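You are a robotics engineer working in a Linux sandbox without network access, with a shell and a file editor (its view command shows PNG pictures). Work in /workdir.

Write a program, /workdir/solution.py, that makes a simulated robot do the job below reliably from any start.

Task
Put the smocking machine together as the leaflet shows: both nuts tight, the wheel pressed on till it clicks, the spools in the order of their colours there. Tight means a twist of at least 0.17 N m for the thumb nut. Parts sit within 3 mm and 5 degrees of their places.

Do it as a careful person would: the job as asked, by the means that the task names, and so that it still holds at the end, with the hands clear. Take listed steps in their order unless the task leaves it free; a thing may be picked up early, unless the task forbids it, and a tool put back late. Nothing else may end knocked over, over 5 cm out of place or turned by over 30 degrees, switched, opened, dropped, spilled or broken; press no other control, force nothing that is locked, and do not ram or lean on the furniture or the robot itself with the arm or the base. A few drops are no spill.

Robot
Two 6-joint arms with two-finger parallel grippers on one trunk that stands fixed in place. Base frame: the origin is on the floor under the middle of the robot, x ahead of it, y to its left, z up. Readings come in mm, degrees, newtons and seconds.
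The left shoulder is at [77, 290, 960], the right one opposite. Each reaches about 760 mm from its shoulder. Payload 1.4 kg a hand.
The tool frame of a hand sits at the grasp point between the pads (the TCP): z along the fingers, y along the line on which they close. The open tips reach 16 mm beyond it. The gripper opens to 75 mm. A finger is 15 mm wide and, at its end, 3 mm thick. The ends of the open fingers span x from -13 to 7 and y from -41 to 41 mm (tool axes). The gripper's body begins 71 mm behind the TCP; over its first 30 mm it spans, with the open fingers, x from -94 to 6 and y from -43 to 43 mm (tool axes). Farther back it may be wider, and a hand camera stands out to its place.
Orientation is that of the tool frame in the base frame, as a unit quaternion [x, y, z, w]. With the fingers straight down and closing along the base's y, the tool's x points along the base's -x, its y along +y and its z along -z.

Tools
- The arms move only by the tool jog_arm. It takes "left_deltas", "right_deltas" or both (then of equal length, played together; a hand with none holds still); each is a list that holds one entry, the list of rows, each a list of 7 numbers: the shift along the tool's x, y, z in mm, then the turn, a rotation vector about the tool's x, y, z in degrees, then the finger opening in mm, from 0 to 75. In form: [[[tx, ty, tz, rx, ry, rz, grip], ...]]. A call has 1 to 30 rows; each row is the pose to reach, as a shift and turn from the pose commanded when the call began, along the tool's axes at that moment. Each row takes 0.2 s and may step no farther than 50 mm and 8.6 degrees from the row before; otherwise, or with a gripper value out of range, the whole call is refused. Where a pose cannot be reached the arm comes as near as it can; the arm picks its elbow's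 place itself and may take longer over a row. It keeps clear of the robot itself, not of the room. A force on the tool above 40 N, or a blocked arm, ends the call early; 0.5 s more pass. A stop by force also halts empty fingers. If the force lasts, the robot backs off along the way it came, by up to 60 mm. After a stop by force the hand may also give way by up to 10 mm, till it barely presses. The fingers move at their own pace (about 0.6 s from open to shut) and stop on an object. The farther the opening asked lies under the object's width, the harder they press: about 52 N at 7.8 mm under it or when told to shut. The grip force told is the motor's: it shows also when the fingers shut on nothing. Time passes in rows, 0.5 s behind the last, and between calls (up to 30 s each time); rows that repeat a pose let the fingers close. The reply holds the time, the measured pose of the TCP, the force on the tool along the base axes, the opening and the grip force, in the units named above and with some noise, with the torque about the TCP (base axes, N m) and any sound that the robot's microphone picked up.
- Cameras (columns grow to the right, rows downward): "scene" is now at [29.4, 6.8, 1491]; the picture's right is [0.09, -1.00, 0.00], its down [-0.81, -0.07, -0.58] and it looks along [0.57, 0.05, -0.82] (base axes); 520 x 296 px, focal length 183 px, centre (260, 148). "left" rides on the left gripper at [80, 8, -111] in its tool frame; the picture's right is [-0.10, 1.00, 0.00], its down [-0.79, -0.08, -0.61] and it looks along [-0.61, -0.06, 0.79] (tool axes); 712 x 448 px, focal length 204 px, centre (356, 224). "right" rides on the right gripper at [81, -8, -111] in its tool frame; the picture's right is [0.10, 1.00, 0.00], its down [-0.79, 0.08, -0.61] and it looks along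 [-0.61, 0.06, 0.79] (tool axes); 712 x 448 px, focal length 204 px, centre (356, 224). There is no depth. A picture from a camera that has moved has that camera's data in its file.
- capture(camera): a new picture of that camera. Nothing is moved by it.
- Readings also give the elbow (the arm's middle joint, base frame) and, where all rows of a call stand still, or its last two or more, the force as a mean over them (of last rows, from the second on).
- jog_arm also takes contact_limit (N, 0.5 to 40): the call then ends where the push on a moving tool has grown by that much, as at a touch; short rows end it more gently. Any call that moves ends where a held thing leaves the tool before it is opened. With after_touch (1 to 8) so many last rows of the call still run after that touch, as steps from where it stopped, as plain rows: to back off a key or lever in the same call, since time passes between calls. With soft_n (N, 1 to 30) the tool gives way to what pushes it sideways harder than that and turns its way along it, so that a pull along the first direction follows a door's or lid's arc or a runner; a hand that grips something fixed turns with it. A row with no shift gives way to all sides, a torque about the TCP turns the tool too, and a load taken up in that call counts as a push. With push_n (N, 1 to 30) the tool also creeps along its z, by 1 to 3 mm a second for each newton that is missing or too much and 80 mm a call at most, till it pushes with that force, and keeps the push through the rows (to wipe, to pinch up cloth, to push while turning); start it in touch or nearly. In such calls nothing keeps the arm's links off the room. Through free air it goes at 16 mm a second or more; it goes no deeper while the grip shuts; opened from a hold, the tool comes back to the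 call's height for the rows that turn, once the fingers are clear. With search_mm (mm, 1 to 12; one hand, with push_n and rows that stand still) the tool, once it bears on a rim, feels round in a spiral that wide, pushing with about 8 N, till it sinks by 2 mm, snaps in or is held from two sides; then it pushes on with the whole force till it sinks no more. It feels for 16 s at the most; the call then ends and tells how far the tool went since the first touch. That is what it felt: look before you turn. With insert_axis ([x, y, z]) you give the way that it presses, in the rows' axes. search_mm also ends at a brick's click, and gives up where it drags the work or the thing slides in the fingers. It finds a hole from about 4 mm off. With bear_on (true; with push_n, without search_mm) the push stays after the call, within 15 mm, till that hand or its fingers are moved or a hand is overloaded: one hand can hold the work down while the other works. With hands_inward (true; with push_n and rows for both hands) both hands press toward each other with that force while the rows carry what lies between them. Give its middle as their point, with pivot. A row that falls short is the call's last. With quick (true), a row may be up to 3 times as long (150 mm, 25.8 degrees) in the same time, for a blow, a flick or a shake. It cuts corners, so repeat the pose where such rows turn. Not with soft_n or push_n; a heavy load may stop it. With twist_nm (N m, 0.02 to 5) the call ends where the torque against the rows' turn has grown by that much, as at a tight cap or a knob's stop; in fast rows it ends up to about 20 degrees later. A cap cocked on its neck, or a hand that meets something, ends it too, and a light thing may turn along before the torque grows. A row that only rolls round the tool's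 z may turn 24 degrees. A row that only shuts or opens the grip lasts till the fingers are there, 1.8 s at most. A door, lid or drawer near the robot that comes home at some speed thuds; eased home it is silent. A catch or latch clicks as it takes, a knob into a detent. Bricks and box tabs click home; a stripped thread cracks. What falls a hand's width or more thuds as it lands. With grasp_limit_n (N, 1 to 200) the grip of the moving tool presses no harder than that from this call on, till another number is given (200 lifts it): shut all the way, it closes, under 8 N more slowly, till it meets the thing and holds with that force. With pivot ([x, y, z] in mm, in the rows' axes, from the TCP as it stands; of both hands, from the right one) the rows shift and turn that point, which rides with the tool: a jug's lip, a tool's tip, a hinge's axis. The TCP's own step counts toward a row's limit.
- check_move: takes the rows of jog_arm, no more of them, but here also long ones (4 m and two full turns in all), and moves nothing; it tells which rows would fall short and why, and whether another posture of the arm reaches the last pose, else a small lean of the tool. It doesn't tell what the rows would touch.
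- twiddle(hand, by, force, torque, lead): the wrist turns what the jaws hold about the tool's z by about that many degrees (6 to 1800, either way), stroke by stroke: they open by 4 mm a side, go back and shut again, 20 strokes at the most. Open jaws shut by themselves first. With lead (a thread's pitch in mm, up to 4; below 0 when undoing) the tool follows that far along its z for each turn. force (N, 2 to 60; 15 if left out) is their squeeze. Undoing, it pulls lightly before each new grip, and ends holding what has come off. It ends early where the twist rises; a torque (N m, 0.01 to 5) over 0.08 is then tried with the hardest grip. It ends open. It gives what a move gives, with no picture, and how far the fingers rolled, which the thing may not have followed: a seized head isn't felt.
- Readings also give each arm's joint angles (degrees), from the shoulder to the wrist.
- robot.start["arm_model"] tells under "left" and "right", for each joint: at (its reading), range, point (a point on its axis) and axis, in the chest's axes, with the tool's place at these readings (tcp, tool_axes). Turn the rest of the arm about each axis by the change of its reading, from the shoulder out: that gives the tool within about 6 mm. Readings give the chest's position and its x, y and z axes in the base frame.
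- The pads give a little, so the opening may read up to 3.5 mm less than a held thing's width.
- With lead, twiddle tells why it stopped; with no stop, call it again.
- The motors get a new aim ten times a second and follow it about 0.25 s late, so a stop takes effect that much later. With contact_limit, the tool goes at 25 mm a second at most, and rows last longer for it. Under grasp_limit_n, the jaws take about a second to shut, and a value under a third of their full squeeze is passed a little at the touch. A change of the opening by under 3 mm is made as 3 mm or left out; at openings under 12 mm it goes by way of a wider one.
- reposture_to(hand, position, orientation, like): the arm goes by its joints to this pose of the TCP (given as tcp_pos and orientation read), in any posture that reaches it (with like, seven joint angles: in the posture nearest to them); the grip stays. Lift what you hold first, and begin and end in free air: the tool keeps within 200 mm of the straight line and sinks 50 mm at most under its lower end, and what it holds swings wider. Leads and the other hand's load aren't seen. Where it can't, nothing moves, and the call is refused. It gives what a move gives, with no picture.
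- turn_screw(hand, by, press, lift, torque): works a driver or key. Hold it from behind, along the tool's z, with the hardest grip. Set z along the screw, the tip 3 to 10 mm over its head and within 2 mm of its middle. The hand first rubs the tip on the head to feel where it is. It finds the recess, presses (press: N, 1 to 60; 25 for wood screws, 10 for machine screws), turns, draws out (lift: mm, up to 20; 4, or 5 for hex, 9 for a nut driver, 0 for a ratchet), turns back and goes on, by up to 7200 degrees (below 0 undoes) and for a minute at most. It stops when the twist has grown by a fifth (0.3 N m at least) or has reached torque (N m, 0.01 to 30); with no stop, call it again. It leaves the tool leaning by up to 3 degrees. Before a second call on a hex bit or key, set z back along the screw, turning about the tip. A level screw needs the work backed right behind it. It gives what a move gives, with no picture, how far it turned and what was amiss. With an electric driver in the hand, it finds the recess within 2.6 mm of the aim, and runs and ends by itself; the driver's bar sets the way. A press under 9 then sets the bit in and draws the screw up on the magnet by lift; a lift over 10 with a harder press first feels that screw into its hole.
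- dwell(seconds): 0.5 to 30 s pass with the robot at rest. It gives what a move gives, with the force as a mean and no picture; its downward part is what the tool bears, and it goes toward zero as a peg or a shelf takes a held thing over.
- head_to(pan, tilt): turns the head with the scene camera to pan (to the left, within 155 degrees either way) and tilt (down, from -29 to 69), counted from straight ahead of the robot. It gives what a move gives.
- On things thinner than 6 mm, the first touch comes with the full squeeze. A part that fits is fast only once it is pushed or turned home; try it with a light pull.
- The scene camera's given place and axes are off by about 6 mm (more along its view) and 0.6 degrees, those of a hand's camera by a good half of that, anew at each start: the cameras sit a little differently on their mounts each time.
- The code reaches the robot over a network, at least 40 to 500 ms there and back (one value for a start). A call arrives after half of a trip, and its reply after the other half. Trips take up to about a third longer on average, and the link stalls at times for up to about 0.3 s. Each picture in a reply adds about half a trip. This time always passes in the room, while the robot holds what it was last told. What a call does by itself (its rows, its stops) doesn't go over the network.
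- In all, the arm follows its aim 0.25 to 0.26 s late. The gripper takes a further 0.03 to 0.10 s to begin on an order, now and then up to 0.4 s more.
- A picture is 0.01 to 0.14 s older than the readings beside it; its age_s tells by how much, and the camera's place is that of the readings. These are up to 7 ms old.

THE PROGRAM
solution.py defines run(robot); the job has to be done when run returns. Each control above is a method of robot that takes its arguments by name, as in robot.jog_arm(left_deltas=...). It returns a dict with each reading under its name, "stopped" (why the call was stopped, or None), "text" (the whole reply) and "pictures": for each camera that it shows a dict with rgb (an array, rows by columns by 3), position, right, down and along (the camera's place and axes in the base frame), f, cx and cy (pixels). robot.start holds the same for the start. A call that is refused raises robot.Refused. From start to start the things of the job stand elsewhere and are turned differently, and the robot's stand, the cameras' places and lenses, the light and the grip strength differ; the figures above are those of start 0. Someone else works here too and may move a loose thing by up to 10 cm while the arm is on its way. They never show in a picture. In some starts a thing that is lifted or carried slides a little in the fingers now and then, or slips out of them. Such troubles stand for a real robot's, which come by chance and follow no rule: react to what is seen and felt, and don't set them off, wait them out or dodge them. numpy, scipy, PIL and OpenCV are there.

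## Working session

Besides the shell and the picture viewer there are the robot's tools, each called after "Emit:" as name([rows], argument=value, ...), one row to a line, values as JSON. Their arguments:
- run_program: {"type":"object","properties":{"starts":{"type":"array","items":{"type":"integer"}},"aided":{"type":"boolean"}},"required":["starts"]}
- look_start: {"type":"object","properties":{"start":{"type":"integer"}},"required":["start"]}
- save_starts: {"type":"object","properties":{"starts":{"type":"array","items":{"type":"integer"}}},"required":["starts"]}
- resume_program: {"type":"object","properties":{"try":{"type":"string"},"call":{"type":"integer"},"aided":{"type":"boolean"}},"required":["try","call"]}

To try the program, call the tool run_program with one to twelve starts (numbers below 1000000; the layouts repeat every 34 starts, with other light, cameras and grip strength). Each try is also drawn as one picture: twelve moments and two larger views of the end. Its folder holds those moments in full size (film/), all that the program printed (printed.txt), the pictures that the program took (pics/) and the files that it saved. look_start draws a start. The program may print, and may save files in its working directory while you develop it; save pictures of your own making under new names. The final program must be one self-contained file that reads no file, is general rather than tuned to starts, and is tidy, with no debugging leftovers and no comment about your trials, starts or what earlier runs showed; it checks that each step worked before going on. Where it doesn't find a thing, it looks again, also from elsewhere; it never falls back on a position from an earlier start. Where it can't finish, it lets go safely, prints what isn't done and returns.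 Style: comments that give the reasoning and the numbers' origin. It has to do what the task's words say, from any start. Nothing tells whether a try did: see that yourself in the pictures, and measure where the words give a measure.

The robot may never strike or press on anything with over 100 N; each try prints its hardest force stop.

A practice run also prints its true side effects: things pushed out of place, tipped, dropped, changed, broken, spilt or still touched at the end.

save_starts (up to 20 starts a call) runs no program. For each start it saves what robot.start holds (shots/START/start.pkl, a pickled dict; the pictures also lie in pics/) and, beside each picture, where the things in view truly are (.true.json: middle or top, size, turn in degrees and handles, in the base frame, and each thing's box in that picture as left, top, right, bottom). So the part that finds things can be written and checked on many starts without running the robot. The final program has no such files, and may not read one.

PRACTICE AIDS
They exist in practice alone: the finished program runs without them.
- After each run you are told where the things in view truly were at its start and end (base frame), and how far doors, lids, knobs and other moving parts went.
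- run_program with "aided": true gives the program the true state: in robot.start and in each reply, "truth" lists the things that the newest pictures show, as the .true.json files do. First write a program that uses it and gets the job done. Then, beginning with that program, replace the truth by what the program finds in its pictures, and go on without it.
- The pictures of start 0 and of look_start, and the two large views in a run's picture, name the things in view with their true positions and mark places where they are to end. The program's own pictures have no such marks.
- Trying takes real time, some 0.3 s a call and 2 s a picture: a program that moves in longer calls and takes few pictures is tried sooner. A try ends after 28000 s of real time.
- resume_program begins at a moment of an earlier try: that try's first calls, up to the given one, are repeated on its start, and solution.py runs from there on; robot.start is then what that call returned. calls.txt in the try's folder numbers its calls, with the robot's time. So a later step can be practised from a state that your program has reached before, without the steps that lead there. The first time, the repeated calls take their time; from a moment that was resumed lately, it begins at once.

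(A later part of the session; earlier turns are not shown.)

Emit:
run_program(starts=[306,307,308,309,310,312,314,316,323,328,337,339], aided=true)

```text
start 306: the program ran to its end; ended at 2014 s after 817 calls; force stops 0; side effects: none; picture: runs/036_start306/film.png
truly, at the start (base frame, mm): slotted cheek middle [560.0, 185.0, 793.0], turned -90.0 degrees; bearing block middle [504.0, 254.0, 756.0], turned 25.0 degrees; top strap middle [343.0, -80.0, 753.0], turned 135.0 degrees; slotted cheek middle [560.0, 115.0, 793.0], turned -90.0 degrees; bearing block middle [422.0, 226.0, 756.0], turned 157.0 degrees; top strap middle [398.0, -201.0, 753.0], turned -159.0 degrees; drive roller middle [510.0, -360.0, 767.0], turned 180.0 degrees; top roller middle [580.0, -350.0, 767.0], turned 180.0 degrees; gathering spool middle [388.0, 75.0, 764.0], turned -25.0 degrees; gathering spool middle [475.0, 334.0, 751.0], turned -8.0 degrees; gathering spool middle [576.0, 40.0, 764.0], turned 97.0 degrees; gathering spool middle [351.0, 222.0, 764.0], turned 149.0 degrees; gathering spool middle [561.0, 240.0, 764.0], turned -17.0 degrees; thumb nut middle [469.0, -250.0, 756.0], turned -95.0 degrees; thumb nut middle [365.0, -371.0, 756.0], turned -153.0 degrees; hand wheel middle [386.0, -420.0, 773.0], turned 180.0 degrees
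truly, at the end (base frame, mm): slotted cheek middle [536.0, -15.0, 795.0], turned -90.0 degrees; bearing block middle [536.0, -16.0, 800.0], turned 90.0 degrees; top strap middle [536.0, -15.0, 824.0], turned 89.0 degrees; slotted cheek middle [536.0, -185.0, 795.0], turned -90.0 degrees; bearing block middle [536.0, -186.0, 800.0], turned 90.0 degrees; top strap middle [536.0, -185.0, 824.0], turned -90.0 degrees; drive roller middle [536.0, -110.0, 787.0], turned 0.0 degrees; top roller middle [536.0, -100.0, 813.0], turned 0.0 degrees; gathering spool middle [463.0, -20.0, 780.0], turned -84.0 degrees; gathering spool middle [463.0, -59.0, 780.0], turned -38.0 degrees; gathering spool middle [463.0, -99.0, 780.0], turned 126.0 degrees; gathering spool middle [463.0, -139.0, 780.0], turned 59.0 degrees; gathering spool middle [464.0, -179.0, 780.0], turned 43.0 degrees; thumb nut middle [552.0, -185.0, 836.0], turned -157.0 degrees; thumb nut middle [553.0, -15.0, 836.0], turned -127.0 degrees; hand wheel middle [536.0, -211.0, 787.0], turned 180.0 degrees
the machine is put together
clock 2014 calls 817 real 3706 cpu 333

start 307: the program ran to its end; ended at 1933 s after 756 calls; force stops 0; side effects: none; picture: runs/036_start307/film.png
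truly, at the start (base frame, mm): slotted cheek middle [510.0, 285.0, 793.0], turned -90.0 degrees; bearing block middle [435.0, 275.0, 756.0], turned 103.0 degrees; top strap middle [298.0, 40.0, 753.0], turned 104.0 degrees; slotted cheek middle [510.0, 215.0, 793.0], turned -90.0 degrees; bearing block middle [330.0, 470.0, 747.0], turned 126.0 degrees; top strap middle [353.0, -104.0, 753.0], turned 148.0 degrees; drive roller middle [460.0, -260.0, 767.0], turned 180.0 degrees; top roller middle [530.0, -250.0, 767.0], turned 180.0 degrees; gathering spool middle [330.0, 200.0, 764.0], turned -90.0 degrees; gathering spool middle [400.0, 427.0, 755.0], turned 174.0 degrees; gathering spool middle [444.0, 171.0, 764.0], turned 173.0 degrees; gathering spool middle [458.0, 391.0, 764.0], turned -108.0 degrees; gathering spool middle [308.0, 292.0, 764.0], turned -147.0 degrees; thumb nut middle [347.0, -198.0, 756.0], turned 103.0 degrees; thumb nut middle [262.0, -271.0, 751.0], turned 63.0 degrees; hand wheel middle [337.0, -320.0, 773.0], turned 180.0 degrees
truly, at the end (base frame, mm): slotted cheek middle [486.0, 85.0, 795.0], turned -90.0 degrees; bearing block middle [484.0, -84.0, 800.0], turned 90.0 degrees; top strap middle [486.0, 85.0, 824.0], turned 90.0 degrees; slotted cheek middle [485.0, -84.0, 795.0], turned -90.0 degrees; bearing block middle [486.0, 85.0, 800.0], turned 90.0 degrees; top strap middle [485.0, -84.0, 824.0], turned 90.0 degrees; drive roller middle [485.0, -8.0, 787.0], turned 0.0 degrees; top roller middle [486.0, 0.0, 813.0], turned 0.0 degrees; gathering spool middle [413.0, 80.0, 780.0], turned 80.0 degrees; gathering spool middle [413.0, 42.0, 780.0], turned 53.0 degrees; gathering spool middle [414.0, 1.0, 780.0], turned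 100.0 degrees; gathering spool middle [413.0, -39.0, 780.0], turned -69.0 degrees; gathering spool middle [413.0, -79.0, 780.0], turned 101.0 degrees; thumb nut middle [501.0, -84.0, 836.0], turned 60.0 degrees; thumb nut middle [502.0, 85.0, 836.0], turned -150.0 degrees; hand wheel middle [484.0, -109.0, 787.0], turned 180.0 degrees
the machine is put together
clock 1933 calls 756 real 3606 cpu 326

start 308: the program ran to its end; ended at 2149 s after 934 calls; force stops 0; side effects: none; picture: runs/036_start308/film.png
truly, at the start (base frame, mm): slotted cheek middle [610.0, 285.0, 793.0], turned -90.0 degrees; bearing block middle [545.0, 328.0, 756.0], turned 47.0 degrees; top strap middle [376.0, 326.0, 753.0], turned -58.0 degrees; slotted cheek middle [610.0, 215.0, 793.0], turned -90.0 degrees; bearing block middle [448.0, 389.0, 756.0], turned 112.0 degrees; top strap middle [631.0, 131.0, 753.0], turned 110.0 degrees; drive roller middle [560.0, -260.0, 767.0], turned 180.0 degrees; top roller middle [630.0, -250.0, 767.0], turned 180.0 degrees; gathering spool middle [475.0, 135.0, 764.0], turned 88.0 degrees; gathering spool middle [472.0, 248.0, 764.0], turned -20.0 degrees; gathering spool middle [558.0, 129.0, 764.0], turned -116.0 degrees; gathering spool middle [533.0, 376.0, 764.0], turned 95.0 degrees; gathering spool middle [491.0, 362.0, 764.0], turned -61.0 degrees; thumb nut middle [447.0, -118.0, 756.0], turned -69.0 degrees; thumb nut middle [390.0, -392.0, 756.0], turned -175.0 degrees; hand wheel middle [436.0, -320.0, 773.0], turned 180.0 degrees
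truly, at the end (base frame, mm): slotted cheek middle [587.0, 85.0, 795.0], turned -90.0 degrees; bearing block middle [586.0, -86.0, 800.0], turned 90.0 degrees; top strap middle [587.0, 85.0, 824.0], turned -90.0 degrees; slotted cheek middle [586.0, -85.0, 795.0], turned -90.0 degrees; bearing block middle [587.0, 84.0, 800.0], turned 90.0 degrees; top strap middle [586.0, -85.0, 824.0], turned 90.0 degrees; drive roller middle [586.0, -10.0, 787.0], turned 175.0 degrees; top roller middle [586.0, -1.0, 813.0], turned 0.0 degrees; gathering spool middle [514.0, 81.0, 780.0], turned 18.0 degrees; gathering spool middle [515.0, 40.0, 780.0], turned -138.0 degrees; gathering spool middle [514.0, 1.0, 780.0], turned -121.0 degrees; gathering spool middle [514.0, -39.0, 780.0], turned 114.0 degrees; gathering spool middle [513.0, -79.0, 780.0], turned -172.0 degrees; thumb nut middle [602.0, -85.0, 836.0], turned -120.0 degrees; thumb nut middle [603.0, 85.0, 836.0], turned -170.0 degrees; hand wheel middle [585.0, -111.0, 787.0], turned 0.0 degrees
drive roller: stopped in row 8 (right hand): the held thing left the tool; the commanded pose is now the measured one
right top strap: stopped in row 5 (right hand): the held thing left the tool; the commanded pose is now the measured one
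the machine is put together
clock 2149 calls 934 real 4129 cpu 378

start 309: the program ran to its end; ended at 1994 s after 761 calls; force stops 0; side effects: none; picture: runs/036_start309/film.png
truly, at the start (base frame, mm): slotted cheek middle [560.0, 235.0, 793.0], turned -90.0 degrees; bearing block middle [483.0, 358.0, 752.0], turned -178.0 degrees; top strap middle [342.0, -46.0, 753.0], turned 104.0 degrees; slotted cheek middle [560.0, 165.0, 793.0], turned -90.0 degrees; bearing block middle [358.0, 384.0, 747.0], turned -150.0 degrees; top strap middle [465.0, 86.0, 753.0], turned -54.0 degrees; drive roller middle [510.0, -310.0, 767.0], turned 180.0 degrees; top roller middle [580.0, -300.0, 767.0], turned 180.0 degrees; gathering spool middle [404.0, -143.0, 764.0], turned 65.0 degrees; gathering spool middle [501.0, 223.0, 764.0], turned 179.0 degrees; gathering spool middle [528.0, 101.0, 764.0], turned -129.0 degrees; gathering spool middle [436.0, 252.0, 764.0], turned -113.0 degrees; gathering spool middle [379.0, 266.0, 764.0], turned 8.0 degrees; thumb nut middle [447.0, -247.0, 756.0], turned 12.0 degrees; thumb nut middle [344.0, -176.0, 756.0], turned -150.0 degrees; hand wheel middle [386.0, -370.0, 773.0], turned 180.0 degrees
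truly, at the end (base frame, mm): slotted cheek middle [535.0, 34.0, 795.0], turned -90.0 degrees; bearing block middle [535.0, -136.0, 800.0], turned 90.0 degrees; top strap middle [536.0, -136.0, 824.0], turned 90.0 degrees; slotted cheek middle [535.0, -135.0, 795.0], turned -90.0 degrees; bearing block middle [535.0, 34.0, 800.0], turned -90.0 degrees; top strap middle [535.0, 34.0, 824.0], turned -90.0 degrees; drive roller middle [535.0, -61.0, 787.0], turned 179.0 degrees; top roller middle [535.0, -51.0, 813.0], turned 1.0 degrees; gathering spool middle [464.0, 30.0, 780.0], turned 84.0 degrees; gathering spool middle [463.0, -10.0, 780.0], turned 84.0 degrees; gathering spool middle [463.0, -49.0, 780.0], turned -99.0 degrees; gathering spool middle [463.0, -90.0, 780.0], turned -103.0 degrees; gathering spool middle [463.0, -130.0, 780.0], turned -114.0 degrees; thumb nut middle [552.0, -135.0, 836.0], turned -49.0 degrees; thumb nut middle [552.0, 34.0, 836.0], turned -157.0 degrees; hand wheel middle [535.0, -161.0, 787.0], turned 180.0 degrees
the machine is put together
clock 1994 calls 761 real 3851 cpu 319

start 310: the program ran to its end; ended at 3558 s after 1319 calls; force stops 0; side effects: none; picture: runs/036_start310/film.png
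truly, at the start (base frame, mm): slotted cheek middle [560.0, 185.0, 793.0], turned -90.0 degrees; bearing block middle [357.0, 290.0, 756.0], turned -54.0 degrees; top strap middle [330.0, 158.0, 753.0], turned -13.0 degrees; slotted cheek middle [560.0, 115.0, 793.0], turned -90.0 degrees; bearing block middle [365.0, 247.0, 756.0], turned 163.0 degrees; top strap middle [451.0, 41.0, 753.0], turned -73.0 degrees; drive roller middle [510.0, -360.0, 767.0], turned 180.0 degrees; top roller middle [580.0, -350.0, 767.0], turned 180.0 degrees; gathering spool middle [377.0, 36.0, 764.0], turned -20.0 degrees; gathering spool middle [490.0, 331.0, 751.0], turned -1.0 degrees; gathering spool middle [587.0, 64.0, 764.0], turned 154.0 degrees; gathering spool middle [489.0, 202.0, 764.0], turned -89.0 degrees; gathering spool middle [380.0, 150.0, 764.0], turned -90.0 degrees; thumb nut middle [401.0, -237.0, 756.0], turned -176.0 degrees; thumb nut middle [625.0, -343.0, 756.0], turned 66.0 degrees; hand wheel middle [386.0, -420.0, 773.0], turned 180.0 degrees
truly, at the end (base frame, mm): slotted cheek middle [536.0, -15.0, 795.0], turned -90.0 degrees; bearing block middle [536.0, -16.0, 800.0], turned -90.0 degrees; top strap middle [536.0, -15.0, 824.0], turned -90.0 degrees; slotted cheek middle [536.0, -186.0, 795.0], turned -90.0 degrees; top strap middle [536.0, -186.0, 824.0], turned -90.0 degrees; drive roller middle [536.0, -111.0, 787.0], turned 0.0 degrees; top roller middle [536.0, -102.0, 813.0], turned 0.0 degrees; gathering spool middle [463.0, -21.0, 780.0], turned 70.0 degrees; gathering spool middle [440.0, 402.0, 751.0], turned 17.0 degrees; gathering spool middle [463.0, -101.0, 780.0], turned 148.0 degrees; gathering spool middle [463.0,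 -140.0, 780.0], turned -112.0 degrees; gathering spool middle [463.0, -180.0, 780.0], turned 140.0 degrees; thumb nut middle [552.0, -186.0, 836.0], turned 88.0 degrees; thumb nut middle [553.0, -15.0, 836.0], turned 78.0 degrees; hand wheel middle [536.0, -212.0, 787.0], turned 180.0 degrees; smocking machine base middle [511.0, -100.0, 768.0], turned -90.0 degrees
spool 2 from the left: the spool is not where it was
spool 2 from the left: the part for the spool 2 from the left is missing
spool 2 from the left: a spool is missing
spool 2 from the left: a spool is missing
spool 2 from the left: a spool is missing
SKIP
spool 3 from the left: a spool is missing
spool 3 from the left: a spool is missing
spool 3 from the left: the spool jams
not done: spool 3 from the left, spool 4 from the left, spool 5 from the left
clock 3558 calls 1319 real 5551 cpu 863

start 312: the program ran to its end; ended at 1814 s after 728 calls; force stops 0; side effects: none; picture: runs/036_start312/film.png
truly, at the start (base frame, mm): slotted cheek middle [510.0, 235.0, 793.0], turned -90.0 degrees; bearing block middle [515.0, 372.0, 747.0], turned 74.0 degrees; top strap middle [311.0, -11.0, 753.0], turned 151.0 degrees; slotted cheek middle [510.0, 165.0, 793.0], turned -90.0 degrees; bearing block middle [486.0, 320.0, 756.0], turned 2.0 degrees; top strap middle [410.0, 110.0, 753.0], turned -90.0 degrees; drive roller middle [460.0, -310.0, 767.0], turned 180.0 degrees; top roller middle [530.0, -300.0, 767.0], turned 180.0 degrees; gathering spool middle [330.0, 150.0, 764.0], turned -90.0 degrees; gathering spool middle [362.0, 303.0, 764.0], turned -113.0 degrees; gathering spool middle [475.0, 108.0, 764.0], turned 123.0 degrees; gathering spool middle [376.0, 378.0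, 751.0], turned -175.0 degrees; gathering spool middle [364.0, 406.0, 755.0], turned -111.0 degrees; thumb nut middle [355.0, -114.0, 756.0], turned 168.0 degrees; thumb nut middle [292.0, -71.0, 756.0], turned 113.0 degrees; hand wheel middle [336.0, -370.0, 773.0], turned 180.0 degrees
truly, at the end (base frame, mm): slotted cheek middle [485.0, 35.0, 795.0], turned -90.0 degrees; bearing block middle [485.0, 35.0, 800.0], turned 90.0 degrees; top strap middle [486.0, -135.0, 824.0], turned 90.0 degrees; slotted cheek middle [486.0, -135.0, 795.0], turned -90.0 degrees; bearing block middle [486.0, -136.0, 800.0], turned 90.0 degrees; top strap middle [486.0, 34.0, 824.0], turned -90.0 degrees; drive roller middle [485.0, -59.0, 787.0], turned -180.0 degrees; top roller middle [486.0, -51.0, 813.0], turned -180.0 degrees; gathering spool middle [413.0, 31.0, 780.0], turned -67.0 degrees; gathering spool middle [414.0, -9.0, 780.0], turned 176.0 degrees; gathering spool middle [413.0, -49.0, 780.0], turned 12.0 degrees; gathering spool middle [412.0, -90.0, 780.0], turned 177.0 degrees; gathering spool middle [413.0, -129.0, 780.0], turned -141.0 degrees; thumb nut middle [502.0, -135.0, 836.0], turned 68.0 degrees; thumb nut middle [502.0, 35.0, 836.0], turned 133.0 degrees; hand wheel middle [486.0, -160.0, 787.0], turned -180.0 degrees
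the machine is put together
clock 1814 calls 728 real 3307 cpu 335

start 314: the program ran to its end; ended at 2184 s after 872 calls; force stops 0; side effects: none; picture: runs/036_start314/film.png
truly, at the start (base frame, mm): slotted cheek middle [510.0, 335.0, 793.0], turned -90.0 degrees; bearing block middle [439.0, 366.0, 756.0], turned 2.0 degrees; top strap middle [299.0, 105.0, 753.0], turned -146.0 degrees; slotted cheek middle [510.0, 265.0, 793.0], turned -90.0 degrees; bearing block middle [366.0, 342.0, 756.0], turned 149.0 degrees; top strap middle [350.0, -8.0, 753.0], turned -76.0 degrees; drive roller middle [460.0, -210.0, 767.0], turned 180.0 degrees; top roller middle [530.0, -200.0, 767.0], turned 180.0 degrees; gathering spool middle [521.0, 185.0, 764.0], turned -35.0 degrees; gathering spool middle [450.0, 418.0, 764.0], turned -69.0 degrees; gathering spool middle [330.0, 200.0, 764.0], turned -90.0 degrees; gathering spool middle [304.0, 336.0, 764.0], turned -63.0 degrees; gathering spool middle [389.0, 443.0, 764.0], turned -116.0 degrees; thumb nut middle [358.0, -92.0, 756.0], turned -81.0 degrees; thumb nut middle [262.0, -296.0, 751.0], turned 117.0 degrees; hand wheel middle [336.0, -270.0, 773.0], turned 180.0 degrees
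truly, at the end (base frame, mm): slotted cheek middle [485.0, 136.0, 795.0], turned -90.0 degrees; bearing block middle [484.0, 136.0, 800.0], turned -90.0 degrees; top strap middle [485.0, 136.0, 824.0], turned -90.0 degrees; slotted cheek middle [484.0, -34.0, 795.0], turned -90.0 degrees; bearing block middle [484.0, -34.0, 800.0], turned 90.0 degrees; top strap middle [484.0, -34.0, 824.0], turned -90.0 degrees; drive roller middle [484.0, 41.0, 787.0], turned 0.0 degrees; top roller middle [485.0, 51.0, 813.0], turned 0.0 degrees; gathering spool middle [412.0, 131.0, 780.0], turned -53.0 degrees; gathering spool middle [412.0, 91.0, 780.0], turned 62.0 degrees; gathering spool middle [413.0, 51.0, 780.0], turned -107.0 degrees; gathering spool middle [412.0, 11.0, 780.0], turned -113.0 degrees; gathering spool middle [412.0, -29.0, 780.0], turned 14.0 degrees; thumb nut middle [501.0, -34.0, 836.0], turned -115.0 degrees; thumb nut middle [501.0, 136.0, 836.0], turned 109.0 degrees; hand wheel middle [484.0, -59.0, 787.0], turned 180.0 degrees
left thumb nut: the thumb nut is not where it was
the machine is put together
clock 2184 calls 872 real 4066 cpu 372

start 316: the program ran to its end; ended at 2080 s after 807 calls; force stops 0; side effects: none; picture: runs/036_start316/film.png
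truly, at the start (base frame, mm): slotted cheek middle [460.0, 235.0, 793.0], turned -90.0 degrees; bearing block middle [441.0, 360.0, 751.0], turned -80.0 degrees; top strap middle [191.0, -7.0, 744.0], turned -10.0 degrees; slotted cheek middle [460.0, 165.0, 793.0], turned -90.0 degrees; bearing block middle [386.0, 208.0, 756.0], turned 76.0 degrees; top strap middle [371.0, -210.0, 753.0], turned 169.0 degrees; drive roller middle [410.0, -310.0, 767.0], turned 180.0 degrees; top roller middle [480.0, -300.0, 767.0], turned 180.0 degrees; gathering spool middle [404.0, 118.0, 764.0], turned -129.0 degrees; gathering spool middle [375.0, 377.0, 755.0], turned 92.0 degrees; gathering spool middle [285.0, -108.0, 764.0], turned -7.0 degrees; gathering spool middle [270.0, 345.0, 764.0], turned -2.0 degrees; gathering spool middle [324.0, 431.0, 755.0], turned -43.0 degrees; thumb nut middle [318.0, -253.0, 756.0], turned 5.0 degrees; thumb nut middle [234.0, -115.0, 756.0], turned 36.0 degrees; hand wheel middle [287.0, -370.0, 773.0], turned 180.0 degrees
truly, at the end (base frame, mm): slotted cheek middle [435.0, 34.0, 795.0], turned -90.0 degrees; bearing block middle [436.0, 34.0, 800.0], turned 90.0 degrees; top strap middle [435.0, 35.0, 824.0], turned -90.0 degrees; slotted cheek middle [434.0, -136.0, 795.0], turned -90.0 degrees; bearing block middle [434.0, -136.0, 800.0], turned 90.0 degrees; top strap middle [434.0, -136.0, 824.0], turned 90.0 degrees; drive roller middle [434.0, -61.0, 787.0], turned 179.0 degrees; top roller middle [435.0, -52.0, 813.0], turned 179.0 degrees; gathering spool middle [363.0, 30.0, 780.0], turned -138.0 degrees; gathering spool middle [364.0, -10.0, 780.0], turned -148.0 degrees; gathering spool middle [362.0, -51.0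, 780.0], turned 35.0 degrees; gathering spool middle [362.0, -90.0, 780.0], turned 22.0 degrees; gathering spool middle [362.0, -129.0, 780.0], turned 175.0 degrees; thumb nut middle [450.0, -136.0, 836.0], turned -108.0 degrees; thumb nut middle [452.0, 34.0, 836.0], turned 145.0 degrees; hand wheel middle [433.0, -162.0, 787.0], turned 179.0 degrees
the machine is put together
clock 2080 calls 807 real 3666 cpu 345

start 323: the program ran to its end; ended at 2342 s after 799 calls; force stops 0; side effects: none; picture: runs/036_start323/film.png
truly, at the start (base frame, mm): slotted cheek middle [460.0, 335.0, 793.0], turned -90.0 degrees; bearing block middle [318.0, 442.0, 756.0], turned -176.0 degrees; top strap middle [527.0, 403.0, 753.0], turned 56.0 degrees; slotted cheek middle [460.0, 265.0, 793.0], turned -90.0 degrees; bearing block middle [326.0, 342.0, 756.0], turned 100.0 degrees; top strap middle [361.0, 248.0, 753.0], turned -135.0 degrees; drive roller middle [410.0, -210.0, 767.0], turned 180.0 degrees; top roller middle [480.0, -200.0, 767.0], turned 180.0 degrees; gathering spool middle [445.0, 214.0, 764.0], turned 23.0 degrees; gathering spool middle [453.0, 421.0, 764.0], turned 100.0 degrees; gathering spool middle [390.0, 194.0, 764.0], turned 175.0 degrees; gathering spool middle [392.0, 507.0, 755.0], turned -110.0 degrees; gathering spool middle [253.0, 416.0, 764.0], turned 167.0 degrees; thumb nut middle [337.0, -151.0, 756.0], turned -50.0 degrees; thumb nut middle [197.0, 154.0, 747.0], turned -53.0 degrees; hand wheel middle [286.0, -270.0, 773.0], turned 180.0 degrees
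truly, at the end (base frame, mm): slotted cheek middle [434.0, 135.0, 795.0], turned -90.0 degrees; bearing block middle [434.0, 136.0, 800.0], turned 90.0 degrees; top strap middle [434.0, 135.0, 824.0], turned 90.0 degrees; slotted cheek middle [435.0, -35.0, 795.0], turned -90.0 degrees; bearing block middle [434.0, -34.0, 800.0], turned 90.0 degrees; top strap middle [435.0, -35.0, 824.0], turned -90.0 degrees; drive roller middle [434.0, 41.0, 787.0], turned 180.0 degrees; top roller middle [435.0, 51.0, 813.0], turned 0.0 degrees; gathering spool middle [363.0, 131.0, 780.0], turned -177.0 degrees; gathering spool middle [362.0, 91.0, 780.0], turned -40.0 degrees; gathering spool middle [362.0, 51.0, 780.0], turned -22.0 degrees; gathering spool middle [363.0, 11.0, 780.0], turned 80.0 degrees; gathering spool middle [362.0, -29.0, 780.0], turned 67.0 degrees; thumb nut middle [451.0, -35.0, 836.0], turned -40.0 degrees; thumb nut middle [451.0, 135.0, 836.0], turned 176.0 degrees; hand wheel middle [435.0, -60.0, 787.0], turned -180.0 degrees
the machine is put together
clock 2342 calls 799 real 4047 cpu 331

start 328: the program ran to its end; ended at 2795 s after 1127 calls; force stops 0; side effects: none; picture: runs/036_start328/film.png
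truly, at the start (base frame, mm): slotted cheek middle [510.0, 285.0, 793.0], turned -90.0 degrees; bearing block middle [322.0, 391.0, 756.0], turned 163.0 degrees; top strap middle [315.0, 126.0, 753.0], turned -3.0 degrees; slotted cheek middle [510.0, 215.0, 793.0], turned -90.0 degrees; bearing block middle [406.0, 465.0, 747.0], turned -120.0 degrees; top strap middle [330.0, -77.0, 753.0], turned -8.0 degrees; drive roller middle [460.0, -260.0, 767.0], turned 180.0 degrees; top roller middle [530.0, -250.0, 767.0], turned 180.0 degrees; gathering spool middle [330.0, 200.0, 764.0], turned -90.0 degrees; gathering spool middle [515.0, 383.0, 764.0], turned -25.0 degrees; gathering spool middle [456.0, 150.0, 764.0], turned 117.0 degrees; gathering spool middle [419.0, 391.0, 764.0], turned 15.0 degrees; gathering spool middle [518.0, 333.0, 764.0], turned 66.0 degrees; thumb nut middle [381.0, -189.0, 756.0], turned 58.0 degrees; thumb nut middle [289.0, -61.0, 756.0], turned -172.0 degrees; hand wheel middle [337.0, -320.0, 773.0], turned 180.0 degrees
truly, at the end (base frame, mm): slotted cheek middle [487.0, 84.0, 795.0], turned -90.0 degrees; bearing block middle [487.0, -86.0, 800.0], turned -90.0 degrees; top strap middle [487.0, 84.0, 824.0], turned 90.0 degrees; slotted cheek middle [487.0, -86.0, 795.0], turned -90.0 degrees; bearing block middle [487.0, 84.0, 800.0], turned -90.0 degrees; top strap middle [487.0, -86.0, 824.0], turned -90.0 degrees; drive roller middle [487.0, -11.0, 787.0], turned 180.0 degrees; top roller middle [486.0, -2.0, 813.0], turned 0.0 degrees; gathering spool middle [415.0, 80.0, 780.0], turned -100.0 degrees; gathering spool middle [415.0, 40.0, 780.0], turned -124.0 degrees; gathering spool middle [415.0, 0.0, 780.0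], turned -64.0 degrees; gathering spool middle [414.0, -40.0, 780.0], turned -136.0 degrees; gathering spool middle [414.0, -80.0, 780.0], turned -74.0 degrees; thumb nut middle [503.0, -86.0, 836.0], turned -16.0 degrees; thumb nut middle [503.0, 84.0, 836.0], turned -146.0 degrees; hand wheel middle [487.0, -112.0, 787.0], turned -180.0 degrees
drive roller: stopped in row 10 (right hand): the held thing left the tool; the commanded pose is now the measured one
right bearing block: the bearing block does not go in
right bearing block: the bearing block jams
left bearing block: the bearing block is not where it was
right top strap: stopped in row 6 (right hand): the held thing left the tool; the commanded pose is now the measured one
left top strap: the top strap does not go in
left top strap: the top strap does not go in
the machine is put together
clock 2795 calls 1127 real 5088 cpu 485

start 337: the program ran to its end; ended at 2253 s after 809 calls; force stops 0; side effects: none; picture: runs/036_start337/film.png
truly, at the start (base frame, mm): slotted cheek middle [460.0, 235.0, 793.0], turned -90.0 degrees; bearing block middle [254.0, 343.0, 756.0], turned 24.0 degrees; top strap middle [249.0, -75.0, 753.0], turned -88.0 degrees; slotted cheek middle [460.0, 165.0, 793.0], turned -90.0 degrees; bearing block middle [391.0, 435.0, 747.0], turned -63.0 degrees; top strap middle [460.0, 98.0, 753.0], turned -42.0 degrees; drive roller middle [410.0, -310.0, 767.0], turned 180.0 degrees; top roller middle [480.0, -300.0, 767.0], turned 180.0 degrees; gathering spool middle [328.0, 129.0, 764.0], turned 94.0 degrees; gathering spool middle [406.0, 372.0, 751.0], turned -178.0 degrees; gathering spool middle [368.0, 151.0, 764.0], turned -68.0 degrees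; gathering spool middle [309.0, 318.0, 764.0], turned -139.0 degrees; gathering spool middle [402.0, 226.0, 764.0], turned 5.0 degrees; thumb nut middle [284.0, -246.0, 756.0], turned 0.0 degrees; thumb nut middle [230.0, -268.0, 756.0], turned -72.0 degrees; hand wheel middle [286.0, -370.0, 773.0], turned 180.0 degrees
truly, at the end (base frame, mm): slotted cheek middle [435.0, 34.0, 795.0], turned -90.0 degrees; bearing block middle [434.0, -136.0, 800.0], turned -90.0 degrees; top strap middle [434.0, -136.0, 824.0], turned -90.0 degrees; slotted cheek middle [434.0, -136.0, 795.0], turned -90.0 degrees; bearing block middle [435.0, 34.0, 800.0], turned -90.0 degrees; top strap middle [435.0, 34.0, 824.0], turned -90.0 degrees; drive roller middle [435.0, -61.0, 787.0], turned 178.0 degrees; top roller middle [434.0, -51.0, 813.0], turned 0.0 degrees; gathering spool middle [363.0, 31.0, 780.0], turned -26.0 degrees; gathering spool middle [363.0, -9.0, 780.0], turned -170.0 degrees; gathering spool middle [363.0, -49.0, 780.0], turned 142.0 degrees; gathering spool middle [363.0, -90.0, 780.0], turned 32.0 degrees; gathering spool middle [362.0, -129.0, 780.0], turned -96.0 degrees; thumb nut middle [451.0, -136.0, 836.0], turned -128.0 degrees; thumb nut middle [452.0, 34.0, 836.0], turned 102.0 degrees; hand wheel middle [434.0, -162.0, 787.0], turned 180.0 degrees
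the machine is put together
clock 2253 calls 809 real 3963 cpu 320

start 339: the program ran to its end; ended at 2027 s after 780 calls; force stops 0; side effects: none; picture: runs/036_start339/film.png
truly, at the start (base frame, mm): slotted cheek middle [510.0, 135.0, 793.0], turned -90.0 degrees; bearing block middle [340.0, 309.0, 747.0], turned 151.0 degrees; top strap middle [292.0, -241.0, 753.0], turned -101.0 degrees; slotted cheek middle [510.0, 65.0, 793.0], turned -90.0 degrees; bearing block middle [513.0, 184.0, 756.0], turned 157.0 degrees; top strap middle [379.0, 46.0, 753.0], turned 17.0 degrees; drive roller middle [460.0, -410.0, 767.0], turned 180.0 degrees; top roller middle [530.0, -400.0, 767.0], turned 180.0 degrees; gathering spool middle [514.0, -2.0, 764.0], turned 85.0 degrees; gathering spool middle [366.0, 224.0, 764.0], turned -146.0 degrees; gathering spool middle [407.0, -286.0, 764.0], turned -168.0 degrees; gathering spool middle [425.0, 318.0, 755.0], turned -18.0 degrees; gathering spool middle [307.0, 98.0, 764.0], turned -3.0 degrees; thumb nut middle [331.0, -353.0, 756.0], turned -96.0 degrees; thumb nut middle [303.0, -530.0, 756.0], turned 29.0 degrees; hand wheel middle [336.0, -470.0, 773.0], turned 180.0 degrees
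truly, at the end (base frame, mm): slotted cheek middle [485.0, -66.0, 795.0], turned -90.0 degrees; bearing block middle [485.0, -66.0, 800.0], turned 90.0 degrees; top strap middle [485.0, -236.0, 824.0], turned -90.0 degrees; slotted cheek middle [485.0, -236.0, 795.0], turned -90.0 degrees; top strap middle [485.0, -66.0, 824.0], turned -91.0 degrees; drive roller middle [485.0, -161.0, 787.0], turned 179.0 degrees; top roller middle [486.0, -150.0, 813.0], turned 0.0 degrees; gathering spool middle [413.0, -70.0, 780.0], turned -24.0 degrees; gathering spool middle [413.0, -110.0, 780.0], turned -95.0 degrees; gathering spool middle [412.0, -150.0, 780.0], turned 122.0 degrees; gathering spool middle [413.0, -189.0, 780.0], turned -27.0 degrees; gathering spool middle [412.0, -231.0, 780.0], turned 38.0 degrees; thumb nut middle [502.0, -236.0, 836.0], turned -57.0 degrees; thumb nut middle [502.0, -66.0, 836.0], turned 31.0 degrees; hand wheel middle [485.0, -262.0, 787.0], turned 180.0 degrees; smocking machine base middle [460.0, -150.0, 768.0], turned -90.0 degrees
the machine is put together
clock 2027 calls 780 real 3552 cpu 300 base [0. 0.] yaw -90.0 worst hand wheel 2.3, drive roller 1.8, spool 5 from the left 1.4
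```

```bash
cd /workdir; tail -n 4 /tmp/m1.txt; grep -n "TROUBLE\|DONE spool\|^found\|=====" runs/036_start310/trace.txt | cut -c1-150 | sed -n '1,18p;34,75p'; sed -n '1,/^def place_lost/p' src/e_find.py
```

```text
left bearing block: the bearing block is not where it was
giving up: the bearing block is not where it was
not done: left bearing block, top roller, right top strap, left top strap, right thumb nut, left thumb nut, hand wheel, spool 1 from the left, spool 2 from the left, spool 3 from the left, spool 4 from the left, spool 5 from the left
calls 1052 749s
25:found spool [-21.18 302.32 764.15] [0.   0.01 1.  ] False 151 0.79 0.92
26:found thumb nut [-108.94 -136.89  755.62] [-0.01 -0.01  1.  ] False 73 0.69 0.99
27:found spool [-133.49  135.92  764.17] [-0.01 -0.01  1.  ] False 136 0.81 0.73
28:found spool [ 77.02 163.92 764.03] [0.01 0.   1.  ] False 118 0.73 0.70
29:found spool [-130.09  250.17  764.29] [-0.  0.  1.] False 128 0.74 0.64
30:found top strap [-58.95 141.06 753.19] [-0.   -0.01  1.  ] False 116 0.83 0.61
31:found top strap [-180.03  258.04  753.46] [ 0. -0.  1.] False 117 0.82 0.44
32:found bearing block [-153.13  390.07  756.35] [0. 0. 1.] False 69 0.77 0.30
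33:found spool [-20.77 431.73 751.65] [ 1.   -0.   -0.01] False 63 0.50 0.72
34:found bearing block [-145.06  347.17  756.1 ] [0. 0. 1.] False 58 0.68 0.55
35:found thumb nut [ 115.33 -242.86  755.66] [-0.01 -0.01  1.  ] False 51 0.64 0.40
42:found spool [-20.13 431.5  751.71] [1.   0.   0.01] False 74 0.57 0.78
43:===== cheek [ 50.32 214.86 750.84] right 10.6 to [ 25. -85. 753.] call 52
82:===== cheek [ 49.85 285.34 750.91] left 1.5 to [ 25.02  85.08 753.  ] call 77
115:===== drive roller [   0.32 -250.01  766.72] right 0.6 to [ 24.94   0.08 787.  ] call 100
170:===== bearing block [-145.06  347.17  756.1 ] right 4.5 to [ 25.43 -84.89 799.99] call 139
240:===== bearing block [-153.13  390.07  756.35] left 3.6 to [ 25.67  85.04 799.99] call 187
288:===== top roller [  70.38 -250.1   766.87] right 1.0 to [ 25.71   0.03 812.98] call 223
1101:TROUBLE spool 2 from the left a spool is missing 796 2179.9
1132:found spool [-70.46 499.35 751.54] [ 1. -0.  0.] False 102 0.61 0.85
1133:TROUBLE spool 2 from the left a spool is missing 812 2224.8
1161:found spool [-21.06 302.15 764.02] [-0.01  0.    1.  ] False 141 0.76 0.93
1162:found spool [ 77.2  164.14 763.93] [ 0.01 -0.    1.  ] False 107 0.72 0.67
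1163:found spool [-129.83  249.62  764.34] [-0.   -0.02  1.  ] False 120 0.74 0.57
1200:TROUBLE spool 3 from the left a spool is missing 884 2456.0
1231:found spool [-70.59 499.41 751.51] [ 1. -0.  0.] False 101 0.59 0.86
1232:TROUBLE spool 3 from the left a spool is missing 900 2500.4
1273:found spool [-70.23 501.48 751.66] [ 1. -0. -0.] False 69 0.51 0.78
1275:===== spool [ 77.2  164.14 763.93] left 2.0 to [-46.83  -0.05 780.  ] call 938
1342:DONE spool 3 from the left 981 2729.2
1344:===== spool [-21.06 302.15 764.02] left 2.7 to [-46.26 -40.06 780.  ] call 981
1376:DONE spool 4 from the left 1005 2782.8
1378:===== spool [-129.83  249.62  764.34] right 0.7 to [-46.2  -80.06 780.  ] call 1005
1413:DONE spool 5 from the left 1031 2849.3
1446:===== spool [-46.19 -40.02 779.95] right 0.0 to [ -70.  -230.   764.1] call 1041
1467:===== spool [-46.1   -0.02 779.95] right 0.0 to [-160.    30.   764.1] call 1057
1490:===== spool [-46.29 -80.02 779.95] right 0.0 to [ -70.  -160.   764.1] call 1074
1514:===== spool [-160.98   28.41  764.1 ] right 0.0 to [-46.2   -0.79 779.95] call 1094
1549:DONE spool 3 from the left 1118 3078.3
1551:===== spool [ -69.94 -230.66  764.09] right 0.0 to [-46.53 -40.64 779.94] call 1118
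1585:DONE spool 4 from the left 1141 3121.8
1587:===== spool [ -70.8  -161.    764.11] right 0.0 to [-46.72 -79.82 779.95] call 1141
1633:DONE spool 5 from the left 1168 3171.7
1666:===== spool [-46.77 -40.09 779.95] right 0.0 to [ -70.  -230.   764.1] call 1178
1686:===== spool [-46.73  -0.09 779.95] right 0.0 to [-160.    30.   764.1] call 1193
1709:===== spool [-46.81 -80.09 779.95] right 0.0 to [ -70.  -160.   764.1] call 1210
1733:===== spool [-159.66   27.79  764.1 ] right 0.0 to [-45.98  -0.58 779.95] call 1230
1772:DONE spool 3 from the left 1259 3416.3
1774:===== spool [ -70.02 -229.57  764.08] right 0.0 to [-46.52 -39.89 779.94] call 1259
1804:DONE spool 4 from the left 1282 3468.5
1806:===== spool [ -70.45 -161.28  764.04] right 0.0 to [-46.56 -79.89 779.94] call 1282
1847:DONE spool 5 from the left 1308 3516.8
from e_view import *
# ----------------------------------------------------------------------------
# Finding parts: patches that stand out from the surface under them, then the kind and pose that explain their edges
# ----------------------------------------------------------------------------

TABLE_TOP = np.array([[-228.0, -590.0], [300.0, 650.0]])  # where parts are looked for: the free part of the table


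def paint(labels, view, corners, value):
    """Fills the outline of a convex body into a picture of labels."""
    local = apply(inv(view.T), corners)
    front, behind = local[local[:, 2] >= 5], local[local[:, 2] < 5]
    if len(front):  # what lies behind the camera is cut off
        cuts = [a + (b - a) * (a[2] - 5) / (a[2] - b[2]) for a in front for b in behind]
        local = np.vstack([front] + cuts)
        uv = view.centre + view.f * local[:, :2] / local[:, 2:]
        cv2.fillConvexPoly(labels, cv2.convexHull(np.round(uv).astype(np.int32)), value)


def surfaces(view, world):
    """For each pixel the number of the bare surface that it should show (1 table, 2 mat, ...), else 0."""
    labels = np.zeros(view.size[::-1], np.uint8)
    paint(labels, view, box_corners((*TABLE_TOP[0] + 2, TABLE), (*TABLE_TOP[1], TABLE)), 1)
    floors = world.floors()
    for number, (solid, T) in enumerate(floors, 2):
        lo, hi = solid.corners.min(0), solid.corners.max(0)
        inset = 5.5 if number == 2 else 1.0  # the mat has a wooden rim
        paint(labels, view, apply(T, solid.corners), 0)
        paint(labels, view, apply(T, box_corners((*lo[:2] + inset, hi[2]), (*hi[:2] - inset, hi[2]))), number)
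    for shape, T in world.bodies() + [(s, view.T @ T) for s, T in view.riders]:
        for solid in shape.solids:
            if not any(solid is floor for floor, _ in floors):
                paint(labels, view, apply(T, solid.corners), 0)
    kernel = np.ones((5, 5), np.uint8)
    return np.where(cv2.erode(labels, kernel) == cv2.dilate(labels, kernel), labels, 0)


def oddness(view, world):
    """For each pixel whether it differs from the surface round it: from -1 (no) to 1 (yes), 0 where there is no telling."""
    labels = surfaces(view, world)
    tone, odd = view.tone * np.float32([1, 2, 2]), np.zeros(labels.shape, np.float32)
    for number in np.unique(labels[labels > 0]):
        mine = labels == number
        usual = np.median(tone[mine], axis=0)
        for limit in (0.3, 0.15):  # wood grain and soft shadows stay under 0.15
            weight = (mine * (0.01 + (np.linalg.norm(tone - usual, axis=2) < limit))).astype(np.float32)
            usual = cv2.blur(tone * weight[..., None], (61, 61)) / (cv2.blur(weight, (61, 61))[..., None] + 1e-6)
        odd[mine] = np.clip((np.linalg.norm(tone - usual, axis=2)[mine] - 0.18) / 0.1, -1, 1)
    return odd


def sharpness(view, points):
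    """Pixels per mm at these points; 0 outside the picture."""
    uv, depth = view.project(points)
    return view.inside(uv, 6) * (depth > 20) * view.f / np.linalg.norm(points - view.T[:3, 3], axis=-1)


def patches(views, world):
    """Places where the views agree that something lies that is not known, the plainest first."""
    x, y = np.meshgrid(*[np.arange(lo, hi, 2.0) for lo, hi in TABLE_TOP.T], indexing="ij")
    grid = np.stack([x, y, x], -1)
    grid[..., 2] = world.level(grid) + 4
    bare = world.relief().height(grid, 0) < grid[..., 2]
    total, weights = 0, 0
    for view in views:
        view.odd = oddness(view, world)
        uv = view.project(grid)[0]
        weight = bare * sharpness(view, grid).clip(0, 1.5) ** 3
        total = total + weight * sample(np.maximum(view.odd, 0), uv)
        weights = weights + weight * sample(np.abs(view.odd), uv)
    mean = cv2.GaussianBlur(total, (0, 0), 2.5) / (cv2.GaussianBlur(weights, (0, 0), 2.5) + 0.05)
    mean *= cv2.GaussianBlur(np.float32(bare), (0, 0), 2.5)
    patches.map = mean  # DEV
    peaks = (mean == cv2.dilate(mean, np.ones((5, 5)))) & (mean > 0.4)
    _, _, stats, middles = cv2.connectedComponentsWithStats(np.uint8(mean > 0.5))
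    for column, row in middles[1:][stats[1:, cv2.CC_STAT_AREA] > 150]:  # a long part's peak may be far from its middle
        peaks[int(row), int(column)] = True
    return grid[peaks][distinct(mean[peaks], grid[peaks], 11, 30)] if peaks.any() else []


def best_views(views, point, others, count):
    """The views that show the surroundings of a point largest and least hidden."""
    near = point + box_corners((-9, -9, 0), (9, 9, 10))
    worth = np.array([(sharpness(v, near).clip(0, 1.3) * ~v.hidden(near, others)).mean() for v in views])
    return [views[k] for k in np.argsort(-worth)[:count] if worth[k] > max(0.3, 0.4 * worth.max())]


def close_up(view, spot, radius):
    """What lies round a spot, redrawn at one pixel a mm as if the camera looked straight at it."""
    eye = view.T[:3, 3]
    R = swing(view.T[:3, 2], spot - eye) @ view.T[:3, :3]
    u, v = np.meshgrid(*[np.arange(-radius, radius) + 0.5] * 2)
    uv = view.project(spot + u[..., None] * R[:, 0] + v[..., None] * R[:, 1])[0]
    rgb = cv2.GaussianBlur(view.rgb, (0, 0), 0.35 * view.f / view.project(spot)[1])
    near = View(dict(rgb=sample(rgb, uv), position=eye, right=R[:, 0], down=R[:, 1], along=R[:, 2], f=norm(spot - eye), cx=radius, cy=radius))
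    near.riders = [(shape, inv(near.T) @ view.T @ T) for shape, T in view.riders]
    near.odd = sample(view.odd, uv) * view.inside(uv)
    return near


def postures(kind, spot, world):
    """The ways in which a part may lie at a spot, as (pose, leaning). Next to a step it may lean on that, tipped
    over one of its own edges."""
    ways = circle(0 * Z, Z, 1.0, 24)[0]
    levels = world.level(spot + ways * 24)
    uphill, found = unit((levels - levels.mean()) @ ways), []
    for rest in kind.rests:
        period = 0 if kind.round and abs(rest[2, 2]) > 0.9 else 180 if len(kind.flips) > 1 else 360
        reach = np.linalg.norm((kind.corners @ rest.T)[:, :2], axis=1).max()
        for yaw in np.linspace(0, period, int(np.radians(period) * reach / 4.5) + 1, endpoint=False):
            R = rot(Z, yaw)
            found += [(kind.resting(R @ rest, *spot[:2], level), False) for level in np.unique(levels)]
            for side, lean in itertools.product((R @ X, -R @ X, R @ Y, -R @ Y) if period else [uphill], (14, 30, 44)):
                if side @ uphill > 0.3:
                    found.append((kind.resting(rot(np.cross(side, Z), lean) @ R @ rest, *spot[:2], levels.min()), True))
    return found


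def silhouette(view, shape, T):
    mask = np.zeros(view.size[::-1], np.uint8)
    for solid in shape.solids:
        paint(mask, view, apply(T, solid.corners), 1)
    return mask


def best_shift(views, kind, T, reach=16):
    """The score of the level shift of the pose T that agrees best with close-ups, and the shifted pose."""
    shifts = np.zeros(((reach + 1) ** 2, 3))
    shifts[:, :2], score = np.mgrid[-reach:reach + 1:2, -reach:reach + 1:2].reshape(2, -1).T, 0
    for view in views:
        points, tangents, weights = view.edges([(kind.shape, T)])
        uv, normal = view.normals(points, tangents)
        k = np.round(np.arctan2(normal[:, 1], normal[:, 0]) * DIRECTIONS / np.pi).astype(int) % DIRECTIONS
        moves = view.project(T[:3, 3] + shifts)[0] - view.project(T[:3, 3])[0]
        at = np.round(uv + moves[:, None]).clip(0, view.size - 1).astype(int)
        score = score + (view.edge_maps(1.4)[k, at[..., 1], at[..., 0]] - 0.07) @ weights
        covered = cv2.matchTemplate(np.pad(view.odd, reach), np.float32(silhouette(view, kind.shape, T)), cv2.TM_CCORR)
        score = score + 0.02 * sample(covered, moves[None] + reach)[0]
    return score.max(), shifted(T, shifts[score.argmax()])


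def resting_belief(leaning, doubt):
    """What is known of a part's pose before it is looked at: lying flat fixes its height and tilt."""
    return belief((doubt, doubt, 1.5 if leaning else 0.15), (6, 6, 2 * doubt) if leaning else (0.4, 0.4, 2 * doubt))


class Offer:
    """One explanation of a patch. Its score counts the pixels of edge that are found, less a third for each that
    should be, and a twentieth for each pixel of its area that stands out."""

    def __init__(self, views, kind, T, leaning, others):
        fit = fit_thing(views, kind.shape, T, T, resting_belief(leaning, 4), others, (3, 2, 1.3, 0.9))
        masks = [silhouette(view, kind.shape, fit.T) > 0 for view in views]
        covered = sum(view.odd[mask].sum() for view, mask in zip(views, masks))
        self.kind, self.T, self.leaning, self.share = kind, fit.T, leaning, fit.share
        self.odd = covered / max(sum(mask.sum() for mask in masks), 1)
        self.score = (fit.found - fit.visible / 3 + covered / 20) / len(views) * (0.9 if leaning else 1)

    def rests(self, world, relief):
        """Whether a part can lie so: it touches what is under it, and is not inside anything but a thin peg."""
        cloud = apply(self.T, self.kind.cloud)
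        above = cloud[:, 2] - relief.height(cloud, 0)
        if self.leaning:
            return (above < -2).mean() < 0.04 and (cloud[:, 2] - relief.height(cloud, 2))[cloud[:, 2] > cloud[:, 2].min() + 4].min() < 3
        return (above < -2).mean() < 0.08 and np.abs(world.level(self.T[:3, 3] + box_corners((-3, -3, 0), (3, 3, 0))) - cloud[:, 2].min()).min() < 1.5


def explain(views, world, spot, kinds):
    """What may lie at a spot, the best offer first."""
    others, relief = world.bodies(), world.relief()
    radius = int(max(np.linalg.norm(kind.corners, axis=1).max() for kind in kinds)) + 26
    views = [close_up(view, spot, radius) for view in best_views(views, spot, others, 4)]
    if not views:
        return []
    others = [(shape, T) for shape, T in others if any(norm(apply(T, s.middle) - spot) < s.radius + 120 for s in shape.solids)]
    guesses = [(*best_shift(views[:3], kind, T), kind, leaning) for kind in kinds for T, leaning in postures(kind, spot, world)]
    guesses.sort(key=lambda guess: -guess[0])
    offers = [Offer(views, kind, T, leaning, others) for kind, leaning in itertools.product(kinds, (False, True))
              for score, T, *_ in [g for g in guesses if g[2] is kind and g[3] == leaning][:5] if score > max(0, 0.55 * guesses[0][0])]
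    return sorted((offer for offer in offers if offer.rests(world, relief)), key=lambda offer: -offer.score)


def shade(view, points):
    """The logarithm of the red, green and blue at these points; the 8 keeps the grain of dark areas down."""
    return np.log(sample(view.rgb, view.project(points)[0][None])[0] + 8.0)


def thread_colour(views, world, spool):
    """The colour of a spool's thread. It is taken against the grey mat, since each camera has its own cast."""
    round_it = circle(0 * Z, Z, 1.0, 36)[0]
    normals = np.tile(round_it, (5, 1)) @ spool.T[:3, :3].T
    points = apply(spool.T, np.vstack([round_it * 11.2 + Z * z for z in (-8, -4, 0, 4, 8)]))
    colours = []
    for view in views:
        facing = (normals * unit(view.T[:3, 3] - points)).sum(1) * sharpness(view, points) > 0.25
        seen = points[facing & ~view.hidden(points, world.bodies())]
        mat = view.rgb[surfaces(view, world) == 2] if len(seen) else []
        if len(mat) > 1000:
            colours.append(shade(view, seen) - np.log(np.median(mat, axis=0) + 8))
    return np.median(np.vstack(colours), axis=0) if colours else None


def check_loose(views, world):
    """Marks the loose parts as lost that the views should show well and don't. Returns them."""
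    gone = []
    for thing in world.loose():
        others = world.bodies(but=thing)
        near = [view for view in best_views(views, thing.T[:3, 3], others, 3) if sharpness(view, thing.T[:3, 3]) > 0.6]
        if near:
            fit = fit_thing(near, thing.kind.shape, thing.T, thing.T, resting_belief(thing.leaning, 1.5), others, (2, 1.3, 0.9))
            if fit.visible > 70 and fit.share < 0.5: trace("  weak", thing.kind.name, thing.T[:3, 3], "%.2f %d" % (fit.share, fit.visible))  # DEV
            if fit.visible > 70 and fit.share < 0.3:
                gone.append(thing)
    for thing in gone:
        thing.lost = True
    return gone


def check_holders(views, world):
    """Looks for lost parts in the board's rack, cradle and stand."""
    for kind, T in HOLDERS:
        thing = next((t for t in world.lost() if t.kind is kind), None)
        if thing and all(norm(t.T[:3, 3] - T[:3, 3]) > 15 for t in world.loose()):
            others = world.bodies()
            starts = [T @ pose(Z * slid) for slid in ((0, -6, 6, -12, 12) if kind in ROLLERS else (0,))]
            near = best_views(views, T[:3, 3], others, 4)
            fit = best_fit([fit_thing(near, kind.shape, start, start, belief((1, 1.5, 0.3), 0.5), others) for start in starts])
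            trace("holder", kind.name, "%.2f %d" % (fit.share, fit.found), gap(fit.T, T))  # DEV
            if fit.share > 0.5 and fit.found > 100:
                thing.T, thing.lost, thing.leaning = fit.T, False, False


def place_lost(views, world):
```

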